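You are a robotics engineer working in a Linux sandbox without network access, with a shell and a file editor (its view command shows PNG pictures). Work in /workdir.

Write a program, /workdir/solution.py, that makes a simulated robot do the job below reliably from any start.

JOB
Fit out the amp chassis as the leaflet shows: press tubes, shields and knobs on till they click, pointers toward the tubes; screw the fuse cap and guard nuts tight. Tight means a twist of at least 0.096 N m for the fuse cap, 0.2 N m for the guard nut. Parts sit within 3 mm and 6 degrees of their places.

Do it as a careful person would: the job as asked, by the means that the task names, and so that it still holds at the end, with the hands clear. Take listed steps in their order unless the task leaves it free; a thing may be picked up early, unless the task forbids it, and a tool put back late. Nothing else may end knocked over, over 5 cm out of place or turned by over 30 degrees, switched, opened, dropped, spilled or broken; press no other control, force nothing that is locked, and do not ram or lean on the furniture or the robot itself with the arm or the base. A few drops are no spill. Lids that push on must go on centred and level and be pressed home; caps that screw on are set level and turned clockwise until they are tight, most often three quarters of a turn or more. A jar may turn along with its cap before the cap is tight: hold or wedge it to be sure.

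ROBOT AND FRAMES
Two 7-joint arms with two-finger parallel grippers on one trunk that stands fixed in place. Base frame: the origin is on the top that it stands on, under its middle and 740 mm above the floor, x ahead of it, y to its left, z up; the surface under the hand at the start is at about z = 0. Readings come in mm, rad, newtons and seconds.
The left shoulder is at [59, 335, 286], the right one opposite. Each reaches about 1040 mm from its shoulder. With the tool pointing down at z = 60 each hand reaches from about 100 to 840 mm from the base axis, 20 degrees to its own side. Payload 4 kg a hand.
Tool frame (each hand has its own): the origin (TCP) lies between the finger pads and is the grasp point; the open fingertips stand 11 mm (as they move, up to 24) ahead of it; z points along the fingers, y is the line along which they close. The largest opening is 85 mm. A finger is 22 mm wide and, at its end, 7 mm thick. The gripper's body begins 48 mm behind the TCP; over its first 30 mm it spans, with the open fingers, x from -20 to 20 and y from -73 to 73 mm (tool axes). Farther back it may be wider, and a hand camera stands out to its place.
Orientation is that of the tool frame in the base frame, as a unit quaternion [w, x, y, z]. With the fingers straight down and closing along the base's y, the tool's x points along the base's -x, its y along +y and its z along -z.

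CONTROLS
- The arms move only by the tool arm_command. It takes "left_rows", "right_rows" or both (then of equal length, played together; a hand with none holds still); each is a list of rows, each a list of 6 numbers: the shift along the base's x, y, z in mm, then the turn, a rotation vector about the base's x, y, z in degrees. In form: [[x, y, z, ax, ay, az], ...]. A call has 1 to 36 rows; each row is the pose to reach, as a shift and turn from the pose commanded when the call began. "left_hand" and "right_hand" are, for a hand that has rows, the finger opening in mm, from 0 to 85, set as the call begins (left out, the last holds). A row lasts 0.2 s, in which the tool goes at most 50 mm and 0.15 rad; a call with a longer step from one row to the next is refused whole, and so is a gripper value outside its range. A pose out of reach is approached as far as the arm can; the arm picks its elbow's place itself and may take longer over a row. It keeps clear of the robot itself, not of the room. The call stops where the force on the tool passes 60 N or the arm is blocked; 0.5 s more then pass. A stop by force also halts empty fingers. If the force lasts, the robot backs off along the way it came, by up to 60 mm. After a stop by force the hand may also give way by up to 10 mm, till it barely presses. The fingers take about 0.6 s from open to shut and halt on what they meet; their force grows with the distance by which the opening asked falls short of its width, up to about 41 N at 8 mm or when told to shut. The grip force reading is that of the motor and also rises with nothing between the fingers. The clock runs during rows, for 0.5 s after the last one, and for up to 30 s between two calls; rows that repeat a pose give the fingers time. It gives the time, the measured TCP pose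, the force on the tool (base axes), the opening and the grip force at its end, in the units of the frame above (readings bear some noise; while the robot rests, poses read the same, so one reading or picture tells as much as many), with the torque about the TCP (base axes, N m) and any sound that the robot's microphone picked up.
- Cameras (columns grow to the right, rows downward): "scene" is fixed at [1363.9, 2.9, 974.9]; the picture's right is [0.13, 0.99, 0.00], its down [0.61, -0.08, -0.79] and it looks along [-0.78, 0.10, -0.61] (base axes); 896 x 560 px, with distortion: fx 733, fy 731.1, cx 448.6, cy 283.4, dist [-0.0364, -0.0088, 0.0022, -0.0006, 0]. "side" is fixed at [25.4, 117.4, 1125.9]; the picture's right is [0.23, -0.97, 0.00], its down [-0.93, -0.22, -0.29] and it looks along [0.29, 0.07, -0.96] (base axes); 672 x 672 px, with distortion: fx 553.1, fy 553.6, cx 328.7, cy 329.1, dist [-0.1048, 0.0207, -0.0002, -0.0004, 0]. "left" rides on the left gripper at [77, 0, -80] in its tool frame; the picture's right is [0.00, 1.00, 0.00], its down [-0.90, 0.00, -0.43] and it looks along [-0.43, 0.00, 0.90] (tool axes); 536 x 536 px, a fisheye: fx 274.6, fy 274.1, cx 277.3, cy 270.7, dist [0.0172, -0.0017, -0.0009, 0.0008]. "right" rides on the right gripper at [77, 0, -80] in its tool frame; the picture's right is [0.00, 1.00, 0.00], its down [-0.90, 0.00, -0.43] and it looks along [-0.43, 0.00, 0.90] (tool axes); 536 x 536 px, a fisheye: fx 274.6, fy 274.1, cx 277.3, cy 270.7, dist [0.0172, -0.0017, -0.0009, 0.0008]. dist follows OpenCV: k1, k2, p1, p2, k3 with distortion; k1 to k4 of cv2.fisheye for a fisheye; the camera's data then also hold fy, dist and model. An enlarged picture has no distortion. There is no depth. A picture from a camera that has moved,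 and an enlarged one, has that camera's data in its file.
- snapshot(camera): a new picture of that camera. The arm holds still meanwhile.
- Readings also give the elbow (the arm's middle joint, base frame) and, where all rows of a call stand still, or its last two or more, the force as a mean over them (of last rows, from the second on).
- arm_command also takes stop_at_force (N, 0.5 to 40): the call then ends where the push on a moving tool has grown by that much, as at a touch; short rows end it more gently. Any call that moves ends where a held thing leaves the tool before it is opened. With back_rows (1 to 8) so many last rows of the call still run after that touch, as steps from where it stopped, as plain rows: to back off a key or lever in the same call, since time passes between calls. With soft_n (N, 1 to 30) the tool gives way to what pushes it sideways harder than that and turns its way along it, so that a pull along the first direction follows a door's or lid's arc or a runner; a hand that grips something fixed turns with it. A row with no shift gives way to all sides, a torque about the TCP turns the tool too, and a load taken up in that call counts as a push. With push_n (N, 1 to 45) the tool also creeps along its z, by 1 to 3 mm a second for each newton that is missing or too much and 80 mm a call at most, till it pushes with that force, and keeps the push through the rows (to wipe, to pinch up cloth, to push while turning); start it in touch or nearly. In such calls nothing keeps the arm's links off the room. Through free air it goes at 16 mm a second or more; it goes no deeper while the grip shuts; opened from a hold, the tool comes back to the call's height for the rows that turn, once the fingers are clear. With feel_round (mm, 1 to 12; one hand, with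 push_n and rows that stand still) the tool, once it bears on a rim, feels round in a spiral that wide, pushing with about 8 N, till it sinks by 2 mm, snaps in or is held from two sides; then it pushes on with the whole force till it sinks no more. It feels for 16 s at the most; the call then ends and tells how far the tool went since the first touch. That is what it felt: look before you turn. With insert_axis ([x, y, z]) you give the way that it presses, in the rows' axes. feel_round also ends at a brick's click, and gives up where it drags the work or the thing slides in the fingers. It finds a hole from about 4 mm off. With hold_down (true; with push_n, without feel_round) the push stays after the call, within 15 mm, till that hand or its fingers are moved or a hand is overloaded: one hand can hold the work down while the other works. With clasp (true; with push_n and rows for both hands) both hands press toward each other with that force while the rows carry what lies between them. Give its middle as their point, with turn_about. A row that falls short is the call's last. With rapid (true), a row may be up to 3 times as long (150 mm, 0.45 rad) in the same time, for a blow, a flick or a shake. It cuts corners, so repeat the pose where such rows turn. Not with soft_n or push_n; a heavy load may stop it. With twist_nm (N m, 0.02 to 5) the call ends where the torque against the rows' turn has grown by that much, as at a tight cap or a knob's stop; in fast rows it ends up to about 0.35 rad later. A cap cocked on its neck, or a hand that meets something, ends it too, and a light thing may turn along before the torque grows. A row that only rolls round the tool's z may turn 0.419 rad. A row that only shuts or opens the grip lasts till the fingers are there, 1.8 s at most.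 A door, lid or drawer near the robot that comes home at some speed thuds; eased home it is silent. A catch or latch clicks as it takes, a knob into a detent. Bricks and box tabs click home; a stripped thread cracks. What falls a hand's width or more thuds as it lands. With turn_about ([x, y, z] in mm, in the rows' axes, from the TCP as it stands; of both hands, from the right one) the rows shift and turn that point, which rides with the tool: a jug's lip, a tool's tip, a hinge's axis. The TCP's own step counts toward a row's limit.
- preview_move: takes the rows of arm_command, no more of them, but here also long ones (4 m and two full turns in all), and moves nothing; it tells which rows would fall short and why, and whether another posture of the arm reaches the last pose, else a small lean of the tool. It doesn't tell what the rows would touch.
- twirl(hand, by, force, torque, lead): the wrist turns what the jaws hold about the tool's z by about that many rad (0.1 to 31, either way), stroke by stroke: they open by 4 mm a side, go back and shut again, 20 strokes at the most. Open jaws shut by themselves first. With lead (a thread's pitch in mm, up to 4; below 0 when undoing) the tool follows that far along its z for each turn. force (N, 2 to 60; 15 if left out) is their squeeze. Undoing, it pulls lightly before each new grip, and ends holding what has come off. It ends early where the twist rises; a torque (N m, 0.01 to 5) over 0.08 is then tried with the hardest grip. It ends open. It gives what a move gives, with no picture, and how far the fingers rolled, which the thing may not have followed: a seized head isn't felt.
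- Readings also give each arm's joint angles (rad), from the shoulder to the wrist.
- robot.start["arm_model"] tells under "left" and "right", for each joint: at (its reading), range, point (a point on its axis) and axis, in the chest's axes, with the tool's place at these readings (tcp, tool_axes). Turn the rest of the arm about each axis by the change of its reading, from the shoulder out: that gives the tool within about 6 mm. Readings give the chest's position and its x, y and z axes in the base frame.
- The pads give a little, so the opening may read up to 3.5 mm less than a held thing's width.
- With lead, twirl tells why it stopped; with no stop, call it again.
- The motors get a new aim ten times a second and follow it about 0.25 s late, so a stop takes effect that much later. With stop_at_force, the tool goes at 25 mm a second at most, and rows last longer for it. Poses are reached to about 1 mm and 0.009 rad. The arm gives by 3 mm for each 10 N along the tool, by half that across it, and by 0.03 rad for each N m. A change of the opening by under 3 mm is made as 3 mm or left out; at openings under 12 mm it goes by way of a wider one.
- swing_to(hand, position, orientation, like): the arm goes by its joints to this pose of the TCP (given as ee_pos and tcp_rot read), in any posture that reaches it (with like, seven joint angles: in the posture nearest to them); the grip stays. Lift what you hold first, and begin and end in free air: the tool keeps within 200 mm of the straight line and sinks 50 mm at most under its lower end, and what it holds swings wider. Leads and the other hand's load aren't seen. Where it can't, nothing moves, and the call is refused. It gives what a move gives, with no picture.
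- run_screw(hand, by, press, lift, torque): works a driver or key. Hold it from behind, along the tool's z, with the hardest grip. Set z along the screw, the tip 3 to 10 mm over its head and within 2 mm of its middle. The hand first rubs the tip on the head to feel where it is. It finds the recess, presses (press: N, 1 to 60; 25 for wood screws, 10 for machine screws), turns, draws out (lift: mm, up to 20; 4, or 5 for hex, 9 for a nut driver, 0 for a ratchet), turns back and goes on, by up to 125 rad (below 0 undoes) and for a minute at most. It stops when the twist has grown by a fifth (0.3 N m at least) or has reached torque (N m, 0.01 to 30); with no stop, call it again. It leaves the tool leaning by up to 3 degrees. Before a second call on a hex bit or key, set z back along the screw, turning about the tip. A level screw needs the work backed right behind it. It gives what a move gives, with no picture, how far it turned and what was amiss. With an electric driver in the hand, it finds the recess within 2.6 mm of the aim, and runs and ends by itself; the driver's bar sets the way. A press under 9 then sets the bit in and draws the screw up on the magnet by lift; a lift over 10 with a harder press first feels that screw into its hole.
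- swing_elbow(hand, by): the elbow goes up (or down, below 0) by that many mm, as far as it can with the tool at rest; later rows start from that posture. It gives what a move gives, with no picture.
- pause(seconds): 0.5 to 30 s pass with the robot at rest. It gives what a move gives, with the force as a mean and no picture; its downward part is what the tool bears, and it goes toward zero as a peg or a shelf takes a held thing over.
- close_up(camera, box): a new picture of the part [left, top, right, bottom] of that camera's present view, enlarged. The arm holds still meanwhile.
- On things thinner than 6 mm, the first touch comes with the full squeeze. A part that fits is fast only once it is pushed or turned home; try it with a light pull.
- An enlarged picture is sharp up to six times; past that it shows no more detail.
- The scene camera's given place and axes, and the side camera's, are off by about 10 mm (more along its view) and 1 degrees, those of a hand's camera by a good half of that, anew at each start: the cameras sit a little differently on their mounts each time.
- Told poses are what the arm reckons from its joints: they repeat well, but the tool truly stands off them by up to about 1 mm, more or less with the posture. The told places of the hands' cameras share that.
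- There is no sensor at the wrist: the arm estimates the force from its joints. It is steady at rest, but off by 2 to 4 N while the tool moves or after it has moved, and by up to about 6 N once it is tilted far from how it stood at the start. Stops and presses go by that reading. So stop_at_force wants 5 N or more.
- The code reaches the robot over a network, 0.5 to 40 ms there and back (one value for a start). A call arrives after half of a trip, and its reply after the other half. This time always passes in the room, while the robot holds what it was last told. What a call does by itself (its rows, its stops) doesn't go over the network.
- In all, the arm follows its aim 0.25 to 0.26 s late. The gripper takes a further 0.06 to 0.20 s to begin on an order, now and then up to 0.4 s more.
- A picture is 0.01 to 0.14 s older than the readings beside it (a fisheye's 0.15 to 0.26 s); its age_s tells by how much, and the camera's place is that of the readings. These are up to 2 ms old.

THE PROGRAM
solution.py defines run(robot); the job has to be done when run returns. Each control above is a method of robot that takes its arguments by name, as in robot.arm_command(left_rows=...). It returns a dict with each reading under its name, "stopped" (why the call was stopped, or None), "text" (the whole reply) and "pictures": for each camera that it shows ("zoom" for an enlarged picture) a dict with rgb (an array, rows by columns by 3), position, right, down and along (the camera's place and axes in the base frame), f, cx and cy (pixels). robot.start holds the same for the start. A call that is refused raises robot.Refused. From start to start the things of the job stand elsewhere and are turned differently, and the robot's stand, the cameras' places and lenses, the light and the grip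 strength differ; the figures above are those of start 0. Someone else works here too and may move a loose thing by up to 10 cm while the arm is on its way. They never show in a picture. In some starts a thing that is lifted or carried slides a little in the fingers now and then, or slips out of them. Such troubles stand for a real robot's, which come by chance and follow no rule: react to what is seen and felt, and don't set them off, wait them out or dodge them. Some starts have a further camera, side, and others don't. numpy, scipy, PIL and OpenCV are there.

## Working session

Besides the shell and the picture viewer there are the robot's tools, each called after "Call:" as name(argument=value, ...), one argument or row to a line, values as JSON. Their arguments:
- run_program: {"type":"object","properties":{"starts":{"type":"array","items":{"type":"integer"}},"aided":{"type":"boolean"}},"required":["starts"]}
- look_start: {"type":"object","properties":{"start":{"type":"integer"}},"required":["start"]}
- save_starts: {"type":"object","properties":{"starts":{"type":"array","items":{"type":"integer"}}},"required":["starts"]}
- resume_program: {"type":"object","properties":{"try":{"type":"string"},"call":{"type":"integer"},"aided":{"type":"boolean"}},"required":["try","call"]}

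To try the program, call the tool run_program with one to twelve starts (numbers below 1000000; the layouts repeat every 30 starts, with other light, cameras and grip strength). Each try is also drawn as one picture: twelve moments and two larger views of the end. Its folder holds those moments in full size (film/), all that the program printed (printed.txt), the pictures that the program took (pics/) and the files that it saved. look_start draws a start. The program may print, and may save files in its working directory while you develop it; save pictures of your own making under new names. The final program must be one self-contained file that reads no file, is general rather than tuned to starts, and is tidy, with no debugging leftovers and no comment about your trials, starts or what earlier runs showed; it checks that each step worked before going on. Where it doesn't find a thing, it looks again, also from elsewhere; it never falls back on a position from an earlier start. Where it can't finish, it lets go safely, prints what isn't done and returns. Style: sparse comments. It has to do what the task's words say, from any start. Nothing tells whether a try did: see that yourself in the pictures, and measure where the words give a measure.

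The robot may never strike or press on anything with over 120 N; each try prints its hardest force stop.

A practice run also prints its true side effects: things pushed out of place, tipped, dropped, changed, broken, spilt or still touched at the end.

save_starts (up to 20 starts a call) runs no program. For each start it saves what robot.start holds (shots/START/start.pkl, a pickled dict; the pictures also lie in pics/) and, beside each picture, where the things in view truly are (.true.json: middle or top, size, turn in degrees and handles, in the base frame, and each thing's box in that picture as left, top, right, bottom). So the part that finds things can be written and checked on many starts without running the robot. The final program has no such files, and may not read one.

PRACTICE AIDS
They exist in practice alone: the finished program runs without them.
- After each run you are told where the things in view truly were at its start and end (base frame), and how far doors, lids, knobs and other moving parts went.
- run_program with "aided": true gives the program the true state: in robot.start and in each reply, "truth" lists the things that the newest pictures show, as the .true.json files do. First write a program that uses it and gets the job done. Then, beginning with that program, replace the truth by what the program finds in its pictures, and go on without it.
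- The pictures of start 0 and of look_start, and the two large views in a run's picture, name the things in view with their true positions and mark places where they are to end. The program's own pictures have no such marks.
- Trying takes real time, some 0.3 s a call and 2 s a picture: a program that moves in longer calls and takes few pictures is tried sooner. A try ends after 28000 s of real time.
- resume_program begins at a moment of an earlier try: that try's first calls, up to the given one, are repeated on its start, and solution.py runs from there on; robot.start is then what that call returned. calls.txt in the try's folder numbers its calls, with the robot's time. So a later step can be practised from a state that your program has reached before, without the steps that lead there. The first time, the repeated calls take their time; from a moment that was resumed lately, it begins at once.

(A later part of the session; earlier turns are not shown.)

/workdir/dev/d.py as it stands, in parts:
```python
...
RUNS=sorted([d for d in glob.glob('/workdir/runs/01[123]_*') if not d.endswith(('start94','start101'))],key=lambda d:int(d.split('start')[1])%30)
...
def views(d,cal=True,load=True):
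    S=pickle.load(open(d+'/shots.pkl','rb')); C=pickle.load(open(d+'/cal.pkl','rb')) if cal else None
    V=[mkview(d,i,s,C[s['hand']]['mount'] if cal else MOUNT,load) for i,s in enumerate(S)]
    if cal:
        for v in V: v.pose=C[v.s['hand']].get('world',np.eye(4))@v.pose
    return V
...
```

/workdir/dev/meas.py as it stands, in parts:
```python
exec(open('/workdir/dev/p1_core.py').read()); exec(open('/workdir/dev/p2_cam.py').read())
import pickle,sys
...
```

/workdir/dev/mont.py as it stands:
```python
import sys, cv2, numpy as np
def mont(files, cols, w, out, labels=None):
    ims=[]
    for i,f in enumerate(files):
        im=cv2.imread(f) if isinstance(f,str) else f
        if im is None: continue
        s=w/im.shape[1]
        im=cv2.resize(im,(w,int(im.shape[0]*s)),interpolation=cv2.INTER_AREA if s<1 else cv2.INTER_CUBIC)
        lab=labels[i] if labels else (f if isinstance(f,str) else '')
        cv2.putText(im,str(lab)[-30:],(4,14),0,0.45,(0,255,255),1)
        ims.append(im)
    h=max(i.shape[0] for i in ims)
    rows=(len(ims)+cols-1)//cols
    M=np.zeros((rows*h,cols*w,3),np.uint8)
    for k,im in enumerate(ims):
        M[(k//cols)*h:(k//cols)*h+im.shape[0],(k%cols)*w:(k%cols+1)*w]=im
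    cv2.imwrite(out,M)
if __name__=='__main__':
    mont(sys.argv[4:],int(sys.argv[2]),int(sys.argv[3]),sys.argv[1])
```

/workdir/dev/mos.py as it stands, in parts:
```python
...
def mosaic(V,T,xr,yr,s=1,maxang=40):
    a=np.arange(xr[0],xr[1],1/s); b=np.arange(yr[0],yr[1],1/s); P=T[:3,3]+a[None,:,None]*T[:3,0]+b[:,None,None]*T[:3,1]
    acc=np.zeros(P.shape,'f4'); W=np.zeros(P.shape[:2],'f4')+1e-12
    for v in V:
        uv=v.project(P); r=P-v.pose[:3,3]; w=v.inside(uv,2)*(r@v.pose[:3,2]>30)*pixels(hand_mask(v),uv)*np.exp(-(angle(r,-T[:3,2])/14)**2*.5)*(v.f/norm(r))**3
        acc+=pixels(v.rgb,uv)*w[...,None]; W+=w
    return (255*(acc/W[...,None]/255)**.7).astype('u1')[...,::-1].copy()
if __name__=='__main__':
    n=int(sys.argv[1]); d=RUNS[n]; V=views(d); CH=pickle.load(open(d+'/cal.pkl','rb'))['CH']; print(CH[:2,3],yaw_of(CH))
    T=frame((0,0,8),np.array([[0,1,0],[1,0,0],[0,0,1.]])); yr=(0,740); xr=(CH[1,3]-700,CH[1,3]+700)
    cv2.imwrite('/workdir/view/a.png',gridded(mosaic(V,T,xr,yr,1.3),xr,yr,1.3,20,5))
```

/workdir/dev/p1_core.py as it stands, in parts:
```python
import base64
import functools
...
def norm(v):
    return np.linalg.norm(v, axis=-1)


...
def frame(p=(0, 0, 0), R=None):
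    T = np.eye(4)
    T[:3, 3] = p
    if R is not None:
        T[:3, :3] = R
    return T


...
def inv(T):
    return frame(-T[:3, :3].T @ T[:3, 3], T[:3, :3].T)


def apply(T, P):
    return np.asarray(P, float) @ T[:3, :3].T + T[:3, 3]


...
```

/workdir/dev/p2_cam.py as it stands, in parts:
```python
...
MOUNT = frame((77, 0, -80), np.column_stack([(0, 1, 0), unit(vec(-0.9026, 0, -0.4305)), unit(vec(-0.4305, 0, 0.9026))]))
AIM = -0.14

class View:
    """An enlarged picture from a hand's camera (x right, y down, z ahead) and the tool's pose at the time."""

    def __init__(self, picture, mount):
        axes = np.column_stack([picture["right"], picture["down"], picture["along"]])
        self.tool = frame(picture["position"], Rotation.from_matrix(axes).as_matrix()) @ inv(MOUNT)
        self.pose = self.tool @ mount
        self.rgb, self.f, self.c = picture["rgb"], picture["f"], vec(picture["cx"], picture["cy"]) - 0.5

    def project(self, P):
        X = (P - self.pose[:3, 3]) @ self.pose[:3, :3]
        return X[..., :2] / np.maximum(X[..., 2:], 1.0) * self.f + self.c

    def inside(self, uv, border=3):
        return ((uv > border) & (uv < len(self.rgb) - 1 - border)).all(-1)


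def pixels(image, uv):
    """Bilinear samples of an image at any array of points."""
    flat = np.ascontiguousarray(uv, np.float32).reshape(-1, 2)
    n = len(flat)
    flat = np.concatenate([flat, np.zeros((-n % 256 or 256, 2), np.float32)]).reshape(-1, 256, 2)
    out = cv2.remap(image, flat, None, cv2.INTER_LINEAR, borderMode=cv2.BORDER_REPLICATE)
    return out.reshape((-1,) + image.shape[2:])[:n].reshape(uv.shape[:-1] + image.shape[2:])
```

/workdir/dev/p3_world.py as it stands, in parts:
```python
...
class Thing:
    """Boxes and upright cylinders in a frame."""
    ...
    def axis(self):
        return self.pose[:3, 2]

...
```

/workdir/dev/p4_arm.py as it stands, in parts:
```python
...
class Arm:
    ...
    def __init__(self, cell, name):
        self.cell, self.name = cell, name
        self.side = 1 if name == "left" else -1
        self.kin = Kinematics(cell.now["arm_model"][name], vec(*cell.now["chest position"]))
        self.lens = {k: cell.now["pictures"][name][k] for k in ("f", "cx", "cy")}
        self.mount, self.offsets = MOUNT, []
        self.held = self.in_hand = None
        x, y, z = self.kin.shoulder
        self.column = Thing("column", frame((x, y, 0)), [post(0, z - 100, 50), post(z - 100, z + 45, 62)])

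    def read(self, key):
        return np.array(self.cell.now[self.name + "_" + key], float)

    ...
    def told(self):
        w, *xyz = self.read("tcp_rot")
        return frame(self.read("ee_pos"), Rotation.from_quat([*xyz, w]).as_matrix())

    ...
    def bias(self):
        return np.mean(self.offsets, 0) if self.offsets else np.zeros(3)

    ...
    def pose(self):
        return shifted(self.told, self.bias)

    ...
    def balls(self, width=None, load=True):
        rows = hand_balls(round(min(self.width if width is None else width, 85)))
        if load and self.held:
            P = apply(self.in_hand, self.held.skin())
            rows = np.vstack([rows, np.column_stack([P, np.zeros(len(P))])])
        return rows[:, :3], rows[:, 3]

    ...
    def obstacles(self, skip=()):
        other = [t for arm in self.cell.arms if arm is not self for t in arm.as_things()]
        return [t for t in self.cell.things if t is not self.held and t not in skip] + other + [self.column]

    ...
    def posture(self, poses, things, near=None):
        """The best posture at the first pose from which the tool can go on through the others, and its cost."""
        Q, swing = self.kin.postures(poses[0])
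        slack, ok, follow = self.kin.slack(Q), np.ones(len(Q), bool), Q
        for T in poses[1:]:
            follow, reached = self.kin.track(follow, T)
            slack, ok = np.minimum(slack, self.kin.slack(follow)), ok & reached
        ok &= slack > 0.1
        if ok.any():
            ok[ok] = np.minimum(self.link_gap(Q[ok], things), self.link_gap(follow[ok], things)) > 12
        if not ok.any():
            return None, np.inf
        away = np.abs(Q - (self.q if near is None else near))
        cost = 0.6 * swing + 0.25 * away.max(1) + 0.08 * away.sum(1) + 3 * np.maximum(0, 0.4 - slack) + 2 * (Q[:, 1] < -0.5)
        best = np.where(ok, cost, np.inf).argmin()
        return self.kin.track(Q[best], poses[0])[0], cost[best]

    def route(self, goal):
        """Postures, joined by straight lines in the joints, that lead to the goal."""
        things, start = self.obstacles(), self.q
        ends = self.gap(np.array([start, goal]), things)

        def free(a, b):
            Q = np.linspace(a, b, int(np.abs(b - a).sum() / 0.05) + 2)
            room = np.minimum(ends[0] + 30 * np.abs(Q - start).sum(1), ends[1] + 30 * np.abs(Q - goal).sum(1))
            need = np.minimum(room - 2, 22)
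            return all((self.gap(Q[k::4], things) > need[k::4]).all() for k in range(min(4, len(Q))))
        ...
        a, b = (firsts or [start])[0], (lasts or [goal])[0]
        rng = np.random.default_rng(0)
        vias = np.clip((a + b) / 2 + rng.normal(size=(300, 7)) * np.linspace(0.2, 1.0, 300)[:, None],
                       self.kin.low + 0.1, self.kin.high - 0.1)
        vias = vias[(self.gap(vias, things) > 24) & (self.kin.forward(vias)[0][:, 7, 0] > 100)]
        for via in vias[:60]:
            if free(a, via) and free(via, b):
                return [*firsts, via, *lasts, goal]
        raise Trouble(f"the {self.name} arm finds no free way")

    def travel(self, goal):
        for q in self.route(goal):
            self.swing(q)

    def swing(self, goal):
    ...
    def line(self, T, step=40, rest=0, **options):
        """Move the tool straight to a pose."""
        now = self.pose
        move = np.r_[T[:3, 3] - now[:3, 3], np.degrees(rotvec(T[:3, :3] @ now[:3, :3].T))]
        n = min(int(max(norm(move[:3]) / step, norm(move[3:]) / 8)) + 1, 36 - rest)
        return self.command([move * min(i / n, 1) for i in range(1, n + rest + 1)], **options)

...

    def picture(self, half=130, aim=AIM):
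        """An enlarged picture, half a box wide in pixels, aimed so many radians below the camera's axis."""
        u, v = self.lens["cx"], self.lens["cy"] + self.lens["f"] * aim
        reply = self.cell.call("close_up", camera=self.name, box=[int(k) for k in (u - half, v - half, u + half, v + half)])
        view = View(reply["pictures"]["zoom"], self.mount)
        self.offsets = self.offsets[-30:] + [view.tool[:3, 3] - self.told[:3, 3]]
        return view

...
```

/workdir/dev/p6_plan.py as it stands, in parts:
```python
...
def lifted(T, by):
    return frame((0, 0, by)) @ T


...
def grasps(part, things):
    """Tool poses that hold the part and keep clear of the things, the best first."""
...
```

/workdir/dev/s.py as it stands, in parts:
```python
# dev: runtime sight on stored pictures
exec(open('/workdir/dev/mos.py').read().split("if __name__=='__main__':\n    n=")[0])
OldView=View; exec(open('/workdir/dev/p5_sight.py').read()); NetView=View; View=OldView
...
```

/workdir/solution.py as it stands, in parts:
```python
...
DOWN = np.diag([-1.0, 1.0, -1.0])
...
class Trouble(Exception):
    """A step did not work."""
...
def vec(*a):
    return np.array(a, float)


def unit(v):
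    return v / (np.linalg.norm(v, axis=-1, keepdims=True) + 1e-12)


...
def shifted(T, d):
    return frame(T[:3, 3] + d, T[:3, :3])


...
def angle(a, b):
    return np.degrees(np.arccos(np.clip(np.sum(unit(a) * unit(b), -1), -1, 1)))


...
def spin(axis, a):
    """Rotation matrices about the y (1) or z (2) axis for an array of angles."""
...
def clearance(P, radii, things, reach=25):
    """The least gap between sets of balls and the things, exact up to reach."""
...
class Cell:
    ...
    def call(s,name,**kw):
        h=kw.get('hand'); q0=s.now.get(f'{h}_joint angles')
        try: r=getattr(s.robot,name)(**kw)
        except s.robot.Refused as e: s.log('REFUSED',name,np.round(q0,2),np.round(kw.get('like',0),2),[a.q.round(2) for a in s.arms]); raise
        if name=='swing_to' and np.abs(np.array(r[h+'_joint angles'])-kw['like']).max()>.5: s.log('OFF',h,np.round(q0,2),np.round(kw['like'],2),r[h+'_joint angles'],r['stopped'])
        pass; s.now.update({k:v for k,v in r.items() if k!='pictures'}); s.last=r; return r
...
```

```bash
cd /workdir && tail -3 train.log && cat > /tmp/a.py <<'E'
exec(open('/workdir/dev/d.py').read())
SC=pickle.load(open('/workdir/dev/scenes.pkl','rb'))
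for k in('guard nut','fuse cap','knob','shield','rectifier','power tube','preamp tube'):
    print(k,sorted(int(t['tilt']) for L in SC.values() for t in L if t['kind']==k))
Z=[]
for d in RUNS:
    C=pickle.load(open(d+'/cal.pkl','rb')); Z.append(np.r_[C['left']['chassis'][2,3],C['right']['chassis'][2,3],C['left']['chassis'][:2,3]-C['right']['chassis'][:2,3],C['left']['x'][:3],C['right']['x'][:3]])
Z=np.array(Z); print(Z.mean(0),Z.std(0)); print(Z[:8])
for n in range(0,30,3):
    s=pickle.load(open(f'/workdir/shots/{n}/start.pkl','rb')); print(n,s['left_ee_pos'],s['right_ee_pos'],pickle.load(open(RUNS[n]+'/cal.pkl','rb'))['CH'][:2,3])
E
python3 /tmp/a.py; cat runs/010_start0/printed.txt | head -60
```

```text
2499 492 226.9 21.9 36.8 16.9 24.5 13.4 3.5 6.6 1.9 2.2 9.0 14.5 7.1 7.0 28.2 11.3 4.3 4.4 13.5
2999 578 220.3 21.5 35.9 11.7 19.3 13.1 4.2 3.7 1.9 4.7 8.9 14.4 7.9 7.8 30.9 10.2 2.8 8.8 12.7
3499 669 213.2 22.4 37.0 16.3 20.8 15.0 3.8 2.7 2.4 2.0 6.4 12.9 7.4 7.7 26.9 10.3 1.7 3.9 13.7
guard nut [0, 0, 0, 0, 0, 0, 0, 0, 0, 0, 0, 0, 0, 0, 0, 0, 0, 0, 0, 0, 0, 0, 0, 0, 0, 0, 0, 0, 0, 0, 0, 0, 0, 0, 0, 0, 0, 0, 0, 0, 0, 0, 0, 0, 0, 0, 13, 14, 14, 15, 34, 36, 38, 40, 41, 41, 44, 50, 53, 90]
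fuse cap [0, 0, 0, 0, 0, 0, 0, 0, 0, 0, 0, 0, 0, 0, 0, 0, 0, 0, 0, 0, 0, 26, 89, 89, 90, 90, 90, 90, 90, 90]
knob [0, 0, 0, 0, 0, 0, 0, 0, 0, 0, 0, 0, 0, 0, 0, 0, 0, 0, 0, 0, 0, 0, 0, 0, 0, 0, 0, 0, 23, 24, 90]
shield [0, 0, 0, 0, 0, 0, 0, 0, 81, 81, 82, 83, 90, 90, 90, 90, 90, 90, 90, 90, 90, 90, 90, 90, 90, 90, 90, 90, 90, 90, 90, 90, 90, 90, 90, 90, 90, 90, 90, 90, 90, 90, 90, 90, 90, 90, 90, 90, 90, 90, 90, 90, 90, 90, 90, 90, 90, 90, 90, 90, 90, 90, 90, 90, 90, 90, 90, 90, 90, 90, 90, 90, 90, 90, 90, 90, 90, 90, 90, 90, 90, 90, 90, 90, 90, 90, 90, 90, 90, 101, 104]
rectifier [0, 0, 0, 0, 0, 0, 0, 0, 0, 0, 0, 0, 0, 0, 0, 68, 87, 87, 88, 88, 89, 89, 89, 89, 90, 90, 90, 96, 97, 98]
power tube [0, 0, 0, 0, 0, 0, 0, 0, 0, 0, 0, 0, 0, 0, 0, 0, 0, 0, 0, 0, 0, 25, 25, 58, 85, 86, 90, 90, 93, 93, 93, 93, 93, 93, 93, 93, 93, 93, 93, 93, 93, 93, 93, 93, 93, 93, 93, 93, 93, 94, 94, 94, 94, 94, 94, 94, 94, 95, 102, 103]
preamp tube [0, 0, 0, 0, 0, 0, 0, 0, 0, 0, 0, 0, 0, 0, 0, 0, 0, 0, 0, 0, 0, 0, 73, 83, 89, 89, 89, 89, 89, 89, 89, 89, 89, 89, 89, 89, 89, 89, 89, 89, 89, 90, 90, 90, 90, 90, 90, 90, 90, 90, 90, 90, 90, 90, 90, 90, 90, 90, 91, 91, 91, 91, 91, 91, 91, 91, 91, 91, 91, 91, 91, 91, 91, 91, 91, 91, 91, 91, 91, 91, 91, 91, 91, 91, 91, 91, 91, 107, 113, 114]
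[ 0.6  -0.64 -0.02  0.43  0.95  0.38  0.04 -0.27 -1.24  0.74] [0.45 0.49 0.97 1.29 3.91 3.45 7.09 4.39 3.11 5.62]
[[ -0.1   -1.17   1.81  -0.54  -1.67  -2.1    1.91  -3.05  -8.85  13.21]
 [  0.85  -0.68   0.54  -1.67  -3.1   -0.21   1.19  -0.68  -3.11   9.5 ]
 [  0.56  -0.29  -0.9    1.12  -0.27  -1.39   3.52  -4.89   3.33   1.73]
 [  0.33  -0.54  -0.62   0.83   8.13   3.08 -12.9   -1.24   0.19   8.05]
 [  0.09  -0.52  -0.38  -1.32  -3.05  -2.35  16.14   4.04   3.51  -5.13]
 [  0.65  -0.9    0.25  -1.28   0.89  -3.17  11.63  -5.45   3.49   2.57]
 [  0.73  -1.51  -0.76   0.97  -0.74   0.35   9.     0.41  -2.91   2.96]
 [  0.27  -0.21  -0.68  -0.79   6.01   0.47  -4.23   0.76   1.18  -8.17]]
0 [447.6, 560.7, 338.9] [452.4, 82.5, 272.3] [325.04  70.17]
3 [482.4, 451.7, 343.6] [372.6, -52.8, 317.4] [320.98 -36.15]
6 [366.4, 278.6, 375.8] [367.5, -79.7, 359.1] [325.04 -79.89]
9 [444.0, 118.9, 286.3] [464.4, -365.1, 291.3] [ 324.84 -179.86]
12 [420.9, 464.3, 355.4] [374.6, 35.6, 275.3] [334.84 117.91]
15 [442.1, 444.0, 314.2] [376.0, -3.4, 314.9] [270.92  14.1 ]
18 [376.6, 530.2, 378.9] [375.1, 28.9, 248.8] [274.76  70.1 ]
21 [432.7, 454.0, 301.8] [375.2, -25.3, 309.2] [324.91 -30.13]
24 [464.1, 501.3, 354.3] [499.3, -335.6, 244.4] [252.91 154.23]
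27 [366.6, 277.7, 330.7] [363.6, -96.6, 379.1] [332.08 -93.01]
```

View /workdir/runs/010_start0/film.png

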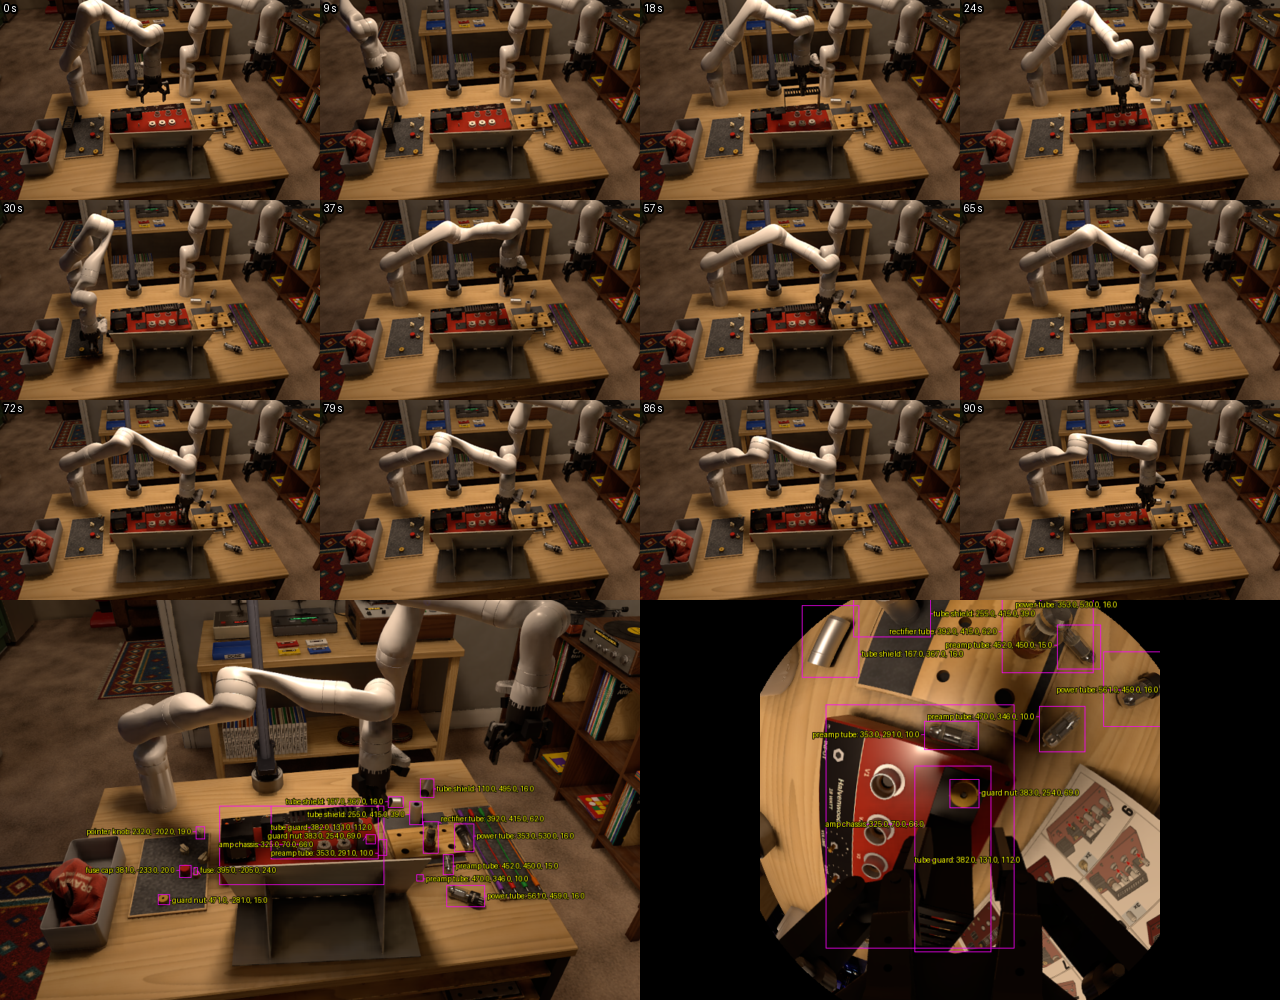

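```bash
cd /workdir && sed -i 's/^import base64$/import base64\nimport collections/' dev/p1_core.py && cat > /tmp/a.py <<'E'
exec(open('/workdir/dev/mos.py').read().split("if __name__=='__main__':\n    n=")[0])
exec(open('/workdir/dev/p6_plan.py').read())
SC=pickle.load(open('/workdir/dev/scenes.pkl','rb')); ims=[]
for n,d in enumerate(RUNS):
    L=[Thing(t['kind'],t['pose']) for t in SC[d] if t['pose'] is not None]; fixed=[t for t in L if t.kind not in PARTS]+[Thing('table',np.eye(4))]; V=None
    for p in L:
        if p.kind in('preamp tube','power tube','rectifier','shield') and abs(p.axis[2])<.7:
            G=grasps(p,fixed)
            if not G:
                V=V or views(d); c=p.middle; CH=L[0].pose; loc=apply(inv(CH),c); tt=apply(inv(L[2].pose),c)
                print(n,p.kind,c.round(),'ch',loc[:2].round(),'tray',tt[:2].round(),'az',round(np.degrees(np.arctan2(p.axis[1],p.axis[0]))))
                T=frame((*c[:2],10),np.array([[0,1,0],[1,0,0],[0,0,1.]])); im=mosaic([v for v in V if norm(v.pose[:2,3]-c[:2])<130],T,(-70,70),(-70,70),1.5); cv2.putText(im,str(n),(3,15),0,.5,(0,255,0),1); ims.append(im)
while len(ims)%6: ims.append(ims[0]*0)
cv2.imwrite('/workdir/view/a.png',np.vstack([np.hstack(ims[i:i+6]) for i in range(0,len(ims),6)]))
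E
time python3 /tmp/a.py
```

```text
0 power tube [353. 530.  16.] ch [ 28. 460.] tray [ 23. 115.] az 2
0 preamp tube [353. 291.  10.] ch [ 28. 221.] tray [  23. -124.] az 178
1 preamp tube [421. 381.  10.] ch [ 95. 461.] tray [ 89. 116.] az -8
1 preamp tube [269. 146.  10.] ch [-57. 226.] tray [ -62. -119.] az 170
2 preamp tube [343. 528.  10.] ch [ 68. 458.] tray [ 62. 113.] az -6
3 preamp tube [342. 196.  10.] ch [ 28. 231.] tray [  12. -119.] az 166
6 preamp tube [323. 143.  10.] ch [ -2. 223.] tray [  -7. -122.] az -176
7 preamp tube [374. 484.  10.] ch [ 49. 457.] tray [ 33. 127.] az 180
8 preamp tube [239. 482.  10.] ch [-86. 462.] tray [-92. 117.] az -10
8 preamp tube [385. 252.  10.] ch [ 60. 232.] tray [  55. -112.] az -4
11 preamp tube [376. 383.  10.] ch [ 45. 470.] tray [ 46. 119.] az 0
12 preamp tube [287. 379.  18.] ch [-49. 261.] tray [-43. -86.] az 93
13 preamp tube [267. 193.  10.] ch [-13. 224.] tray [  -6. -123.] az -178
16 preamp tube [319. 342.  10.] ch [ -6. 222.] tray [ -11. -123.] az -1
18 preamp tube [348. 525.  10.] ch [ 73. 455.] tray [ 68. 110.] az -1
18 preamp tube [245. 533.  10.] ch [-30. 463.] tray [-35. 118.] az -6
18 preamp tube [223. 292.  10.] ch [-52. 222.] tray [ -57. -123.] az 0
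20 power tube [338. 279.  16.] ch [-20. 449.] tray [  8. 114.] az 180
21 preamp tube [288. 192.  10.] ch [-38. 222.] tray [ -42. -123.] az 177
22 preamp tube [359. 267.  10.] ch [ 29. 459.] tray [ 24. 114.] az 170
22 preamp tube [352.  33.  10.] ch [ 20. 225.] tray [  15. -120.] az -10
23 preamp tube [331. 476.  10.] ch [-34. 459.] tray [  1. 111.] az 174
27 preamp tube [396. 383.  10.] ch [ -52. -477.] tray [ 67. 118.] az 178
27 preamp tube [347. 135.  10.] ch [  -9. -228.] tray [  18. -130.] az 26
29 preamp tube [328. 375.  10.] ch [  3. 455.] tray [ -2. 111.] az -2
real	1m13.048s
user	0m41.474s
sys	0m1.470s
```

View /workdir/view/a.png

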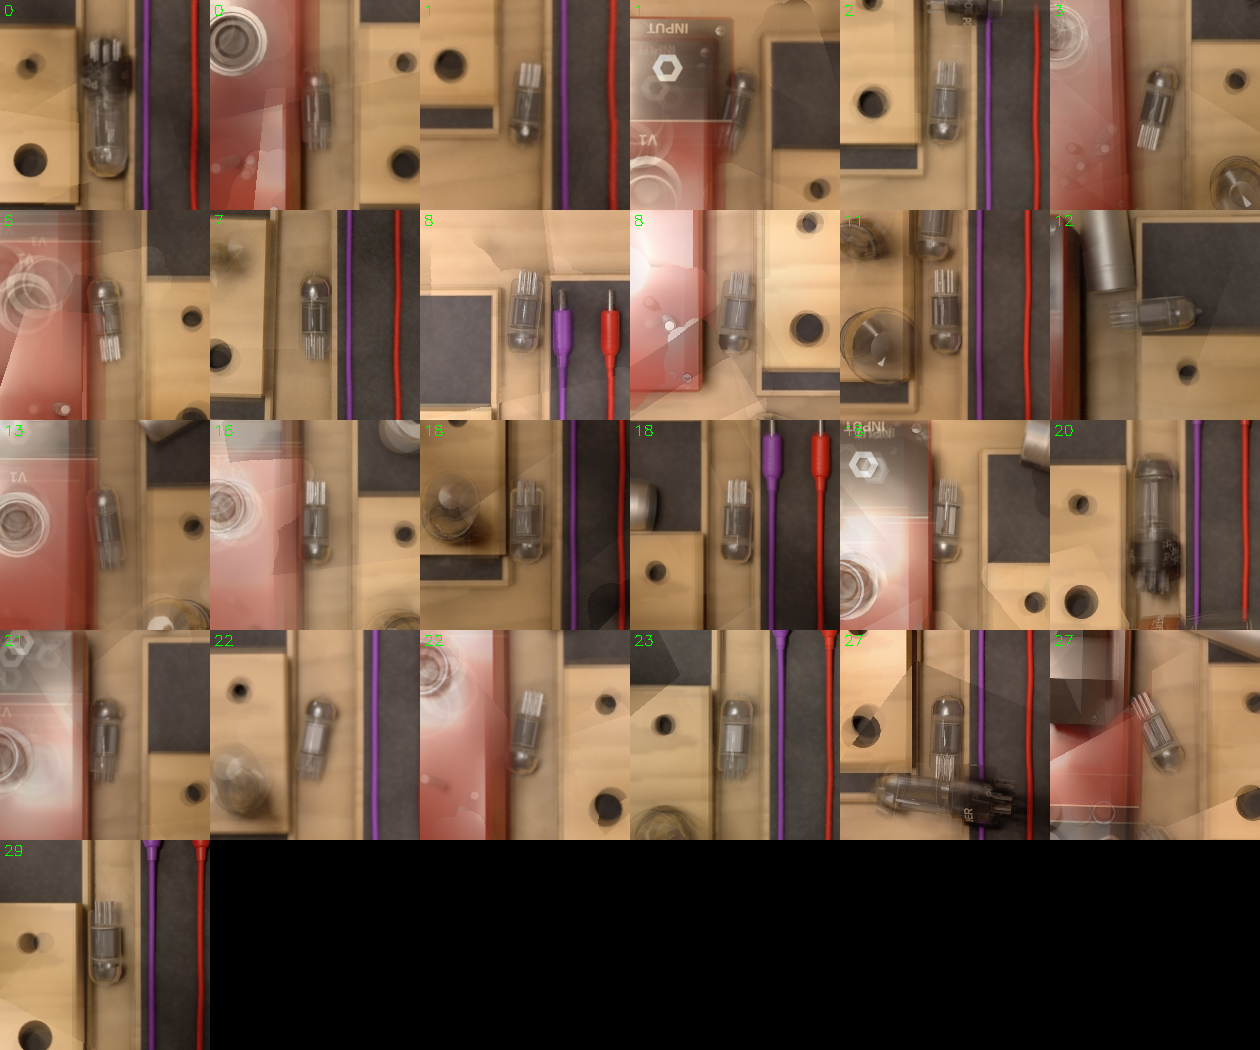

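```bash
cd /workdir && tail -2 train.log; python3 - <<'E'
import re
p=open('dev/p4_arm.py').read()
a=p.index('    def picture(self'); 
p=p[:a]+'''    def picture(self, target, half=135):
        """An enlarged picture round a point, half a box wide in the camera's pixels."""
        X = apply(inv(self.pose @ self.mount), target)
        middle = vec(self.lens["cx"], self.lens["cy"]) + self.lens["f"] * np.arctan2(norm(X[:2]), X[2]) * unit(X[:2])
        u, v = np.clip(middle, half + 50, 486 - half).astype(int).tolist()
        shot = self.cell.call("close_up", camera=self.name, box=[u - half, v - half, u + half, v + half])["pictures"]["zoom"]
        axes = Rotation.from_matrix(np.column_stack([shot["right"], shot["down"], shot["along"]])).as_matrix()
        tool = frame(shot["position"], axes) @ inv(MOUNT)
        self.offsets = self.offsets[-30:] + [tool[:3, 3] - self.told[:3, 3]]
        return View(shot["rgb"], shot["f"], vec(shot["cx"], shot["cy"]), shifted(tool, self.shift), self.mount, X[2], self.width)

    def look(self, targets, distance, earlier=(), half=135):
        """Pictures of the points, each from a side unlike the ones before."""
        self.cell.make_way(self)
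        views, things, (B, radii) = [], self.obstacles(), self.balls()
        choices = np.array(list(itertools.product(range(0, 360, 24), (-14, 2, 18), (0, 50, 120))), float)
        R = spin(2, np.radians(choices[:, 0])) @ spin(1, np.radians(choices[:, 1])) @ DOWN
        sight = R @ MOUNT[:3, :3] @ vec(0, np.sin(AIM), np.cos(AIM))
        for target in np.array(targets, float):
            eyes = target - sight * (distance + choices[:, 2:])
            places = eyes - R @ MOUNT[:3, 3]
            hidden = clearance(target - sight[:, None] * np.arange(20, 200, 12)[:, None], 0, [t for t in things if t.hides(target)]) < 5
            cost = choices[:, 2] / 70 + 4 * hidden + angle(R[:, :, 0], self.pose[:3, 0]) / 200
            for view in [*earlier, *views]:
                cost += 3 * np.exp(-(angle(eyes - target, view.eye - target) / 24) ** 2)
                cost += 0.4 * np.exp(-(angle(R[:, :, 0], view.tool[:3, 0]) / 40) ** 2)
            options = []
            for k in np.argsort(cost):
                if clearance((B @ R[k].T + places[k])[None], radii, things)[0] > 22:
                    q, effort = self.posture([frame(places[k], R[k])], things)
                    options += [(cost[k] + effort, q)] * (q is not None)
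                if len(options) == 8:
                    break
            for _, q in sorted(options, key=lambda option: option[0])[:3]:
                if way := self.route(q):
                    self.follow(way)
                    views.append(self.picture(target, half))
                    break
        return views
'''
p=p.replace('self.mount, self.offsets = MOUNT, []','self.mount, self.offsets, self.shift = MOUNT, [], np.zeros(3)')
p=p.replace('return np.mean(self.offsets, 0) if self.offsets else np.zeros(3)','return self.shift + (np.mean(self.offsets, 0) if self.offsets else 0)')
p=p.replace('''        raise Trouble(f"the {self.name} arm finds no free way")

    def travel(self, goal):
        for q in self.route(goal):
            self.swing(q)
''','''        return None

    def travel(self, goal):
        for _ in range(3):
            if way := self.route(goal):
                return self.follow(way)
            self.line(lifted(self.pose, 50), stop_at_force=10)
        raise Trouble(f"the {self.name} arm finds no free way")

    def follow(self, way):
        for q in way:
            self.swing(q)
''')
p=p.replace('"""Postures, joined by straight lines in the joints, that lead to the goal."""','"""Postures, joined by straight lines in the joints, that lead to the goal, or None."""')
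open('dev/p4_arm.py','w').write(p)
open('dev/p2_cam.py','w').write(open('dev/old_p2_cam.py').read().split('\n\n\nclass View')[0]+'\n')
E
cat dev/p2_cam.py; cat runs/010_start0/solution.py | tail -75; cat runs/010_start30/log.txt | head -70
```

```text
3999 761 185.6 18.4 34.0 13.4 16.7 12.1 3.7 2.6 1.5 4.3 6.4 8.9 7.6 6.5 21.2 8.2 5.1 2.9 12.1
4499 892 160.1 12.6 29.9 11.6 13.6 9.5 4.2 2.2 2.3 2.3 5.7 10.1 7.0 5.3 20.0 7.2 3.1 2.6 10.9


# ---------------------------------------------------------------- cameras

MOUNT = frame((77, 0, -80), np.column_stack([(0, 1, 0), unit(vec(-0.9026, 0, -0.4305)), unit(vec(-0.4305, 0, 0.9026))]))
AIM = -0.14
        return r
    def go(s,h,T=None,w=None,step=45,astep=0.14,hold=0,**kw):
        A=s.tool(h) if T is not None else np.eye(4); T=A if T is None else T
        d=T[:3,3]-A[:3,3]; rv=rotvec(T[:3,:3]@A[:3,:3].T)
        n=max(1,int(np.ceil(max(norm(d)/step,norm(rv)/astep))))
        rows=[(np.r_[d,np.degrees(rv)]*i/n).tolist() for i in range(1,n+1)]; rows+=[rows[-1]]*hold
        a={h+'_rows':rows}
        if w is not None: a[h+'_hand']=w
        return s.call('arm_command',**a,**kw)
    def rel(s,h,d,**kw):
        return s.go(h,shifted(s.tool(h),vec(*d)),**kw)
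    def zoom(s,h,P,half):
        u,v=View(s.lens[h],s.tool(h),s.mount[h]).project(np.array(P,float))
        u=np.clip(u,half,536-half); v=np.clip(v,half,536-half)
        z=s.call('close_up',camera=h,box=[int(u-half),int(v-half),int(u+half),int(v+half)])['pictures']['zoom']
        return dict(z,tool=s.tool(h),hand=h,q=s.q(h),w=s.now[h+'_width'])
    def look_pose(s,h,P,d,yaw=0,tilt=0):
        R=turn(UP,yaw)@turn((0,1,0),tilt)@DOWN; M=s.mount[h]
        return frame(np.array(P,float)-R@M[:3,2]*d-R@M[:3,3],R)
class Exp(Rig):
    bias={'left':vec(.25,-.95,.27),'right':vec(.7,.2,-.5)}
    pics=[]
    def st(b,h,tag):
        n=b.now; T=b.tool(h); b.log(tag,np.round(T[:3,3]+b.bias[h],1),round(wrap(yaw_of(T)-180)),'F',n[h+'_force'],'Mz',n[h+'_ft_torque'][2],'w',n[h+'_width'],round(n['t']),[l[:150] for l in n['text'].split('\n') if not l.startswith(('left','right','chest','t:'))] or '')
    def to(b,h,p,yaw,**kw): return b.go(h,frame(vec(*p)-b.bias[h],turn(UP,yaw)@DOWN),**kw)
    def tr(b,name,near):
        r=b.call('snapshot',camera='side'); T=[t for t in r['truth'] if t['name']==name]
        b.log('truth',name,[(t['centre'],t['yaw'],t['tilt']) for t in T if norm(vec(*t['centre'][:2])-near)<40])
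    def profile(b,h,n,step,fmax=45):
        for i in range(n):
            b.call('arm_command',**{h+'_rows':[[0,0,-step,0,0,0]]*2}); b.st(h,' step')
            if b.now[h+'_force'][2]>fmax or b.now['stopped'] or 'heard' in b.now['text']: break
    def side(b,P,h='left',half=50): b.pics.append(b.zoom(h,P,half))
    def save(b): pickle.dump(b.pics,open('pics.pkl','wb'))
def which_of(robot,starts,run='005'):
    a=robot.start['pictures']['scene']['rgb'].astype(float)
    return int(np.argmin([np.abs(cv2.imread(f'/workdir/runs/{run}_start{s}/pics/000_scene.png')[...,::-1]-a).mean() for s in starts]))
def run(robot):
    b=Exp(robot); h='right'; ch=vec(324.5,70)
    which=which_of(robot,(0,30,60))
    def carry(name,src,zg,w,dst,zs,yaw,yaw2,hi=230):
        b.log('=====',name)
        b.to(h,(*src,hi),yaw,w=w); b.to(h,(*src,zg),yaw,hold=1); b.go(h,w=0,hold=4); b.st(h,'grip'); b.to(h,(*src,hi),yaw)
        b.to(h,(*dst,hi),yaw2); b.to(h,(*dst,zs),yaw2,hold=1); b.st(h,'above')
        b.rel(h,(0,0,-40),step=2,stop_at_force=6); b.st(h,'touch')
    def leave(name,w,dst):
        b.go(h,w=w,hold=3); b.rel(h,(0,0,70)); b.tr(name,dst); b.side((*dst,65),h,60)
    if which<2:
        b.swing(h,frame((330,-250,260),turn(UP,-90)@DOWN))
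    if which==0:
        carry('guard',(334,-336),130,70,ch+(59,62),130+45+26,-1,-91+1,280); leave('tube guard',70,ch+(59,62))
        b.rel(h,(0,0,40))
        carry('nut',(494,-211),30,40,ch+(59,184),30+66+6,-90,-90,260)
        b.go(h,w=35,hold=3); b.rel(h,(0,0,6)); b.st(h,'up')
        for i in range(5):
            b.call('twirl',hand=h,by=0.8,force=20,torque=0.25,lead=1); b.st(h,'twirl'); b.log(b.now['text'][:600]); b.tr('guard nut',ch+(59,184))
            T=b.tool(h); b.to(h,T[:3,3]+b.bias[h],-90+20,astep=.3)
        leave('guard nut',35,ch+(59,184))
    if which==1:
        carry('fuse',(395,-205),54,25,ch+(-71,-160),54+66+6,-90,-90); b.profile(h,3,1,10); leave('fuse',25,ch+(-71,-160))
        carry('cap',(381,-233),38,40,ch+(-71,-160),38+72+6,-90,-45)
        for i in range(4):
            b.call('twirl',hand=h,by=8,force=20,torque=0.12,lead=1); b.st(h,'twirl'); b.tr('fuse cap',ch+(-71,-160))
            if b.now['stopped']: break
        leave('fuse cap',35,ch+(-71,-160))
        carry('nut',(494,-211),36,40,ch+(59,184),36+66+6,-90,-90,260)
        for i in range(6):
            b.call('twirl',hand=h,by=20,force=20,torque=0.25,lead=1); b.st(h,'twirl'); b.tr('guard nut',ch+(59,184))
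            if b.now['stopped']: break
        leave('guard nut',35,ch+(59,184))
    if which==2:
        h='left'
        b.swing(h,frame((255,415,260),turn(UP,90)@DOWN))
        carry('shield',(255,415),70,50,ch+(-15,165),70+66+8,90,90); b.profile(h,14,1.5,45); leave('tube shield',50,ch+(-15,165))
    b.save()
swing None [-0.5  0.4  0.1] [ 0.1  -0.01  0.1   0.01 -0.   -0.    0.  ] dq 0.98 dt 3.7 real 3.5
===== fuse
grip [ 394.6 -205.    54. ] -90 F [0.4, 1.1, 1.3] Mz 0.01 w 6.4 8 
above [253.4 -89.6 126. ] -90 F [-1.6, 0.1, 2.4] Mz 0.1 w 6.4 14 
touch [253.8 -89.5 100. ] -90 F [-2.1, -2.9, 1.3] Mz 0.14 w 6.0 17 ["stopped in row 15 (right hand): the force on the tool changed by as much as was asked; the commanded pose now lies on the row's line, as far along as "]
 step [253.9 -89.4 100. ] -90 F [-2.1, -3.1, 3.6] Mz 0.15 w 6.0 18 
 step [254.  -89.4 100. ] -90 F [-2.5, -3.9, 6.4] Mz 0.14 w 6.0 19 
 step [254.  -89.3 100. ] -90 F [-2.7, -4.2, 9.0] Mz 0.15 w 6.0 20 
truth fuse [([253.0, -90.0, 70.0], -90.0, 0)]
===== cap
grip [ 380.8 -232.2   38.4] -90 F [-1.1, 0.2, 0.1] Mz -0.06 w 24.4 29 
above [253.8 -90.3 115.4] -45 F [-0.2, 0.9, 1.2] Mz 0.02 w 24.4 34 
touch [253.7 -89.8 103.2] -45 F [-0.9, 0.1, 3.4] Mz 0.07 w 24.4 36 ["stopped in row 8 (right hand): the force on the tool changed by as much as was asked; the commanded pose now lies on the row's line, as far along as t"]
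twirl [253.6 -90.3 101.3] 36 F [0.4, -0.9, 2.4] Mz 0.07 w 37.3 61 ['fingers rolled: 7.994', 'strokes: 3']
truth fuse cap [([253.0, -90.0, 82.0], -139.0, 0)]
twirl [253.6 -89.9 100.8] 118 F [-0.9, -1.0, 2.0] Mz 0.19 w 36.1 104 ['fingers rolled: 7.994', 'strokes: 4']
truth fuse cap [([253.0, -90.0, 80.0], 123.0, 0)]
twirl [253.9 -90.1  99.9] -161 F [-2.1, 0.1, 0.9] Mz -0.02 w 37.3 130 ['fingers rolled: 2.601', 'strokes: 4', 'stopped: the twist at the wrist rose to the torque asked for']
truth fuse cap [([253.0, -90.0, 80.0], -36.0, 0)]
twirl [253.9 -90.1  99.9] -165 F [0.0, 0.3, 1.8] Mz -0.01 w 36.1 142 ['fingers rolled: 0.035', 'strokes: 2', 'stopped: the twist at the wrist rose to the torque asked for']
truth fuse cap [([253.0, -90.0, 80.0], -39.0, 0)]
truth fuse cap [([253.0, -90.0, 80.0], -39.0, 0)]
===== nut
grip [ 493.8 -210.9   36.1] -90 F [-0.9, -1.7, 2.7] Mz 0.04 w 24.8 150 
above [383.6 254.1 107.8] -90 F [-0.5, -1.8, 0.8] Mz 0.06 w 24.8 156 
touch [383.9 254.   91.3] -90 F [-1.2, -2.5, 2.3] Mz 0.02 w 24.8 159 ["stopped in row 10 (right hand): the force on the tool changed by as much as was asked; the commanded pose now lies on the row's line, as far along as "]
twirl [384.  254.   87.4] 69 F [0.6, -1.2, 2.5] Mz 0.06 w 36.3 221 ['fingers rolled: 16.057', 'strokes: 6']
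truth guard nut [([383.0, 254.0, 67.0], -87.0, 0)]
twirl [383.8 254.3  83.8] 69 F [-0.7, -0.4, 1.4] Mz 0.01 w 37.5 293 ['fingers rolled: 15.708', 'strokes: 6']
truth guard nut [([383.0, 254.0, 64.0], 94.0, 0)]
twirl [383.7 253.7  82.6] 151 F [-2.6, -0.2, 1.4] Mz -0.04 w 37.5 332 ['fingers rolled: 5.62', 'strokes: 4', 'stopped: the twist at the wrist rose to the torque asked for']
truth guard nut [([383.0, 254.0, 63.0], 119.0, 0)]
twirl [383.7 253.7  82.6] 148 F [-1.2, -0.1, 0.7] Mz 0.0 w 37.5 343 ['fingers rolled: 0.035', 'strokes: 2', 'stopped: the twist at the wrist rose to the torque asked for']
truth guard nut [([383.0, 254.0, 63.0], 116.0, 0)]
twirl [383.3 254.   82.6] 143 F [-0.3, 1.5, 0.2] Mz -0.04 w 37.3 355 ['fingers rolled: 0.035', 'strokes: 2', 'stopped: the twist at the wrist rose to the torque asked for']
truth guard nut [([383.0, 254.0, 63.0], 115.0, 0)]
twirl [383.  254.5  82.4] 138 F [-1.2, -0.2, 0.4] Mz -0.05 w 36.3 366 ['fingers rolled: 0.035', 'strokes: 2', 'stopped: the twist at the wrist rose to the torque asked for']
truth guard nut [([383.0, 254.0, 63.0], 117.0, 0)]
truth guard nut [([383.0, 254.0, 63.0], 117.0, 0)]
```

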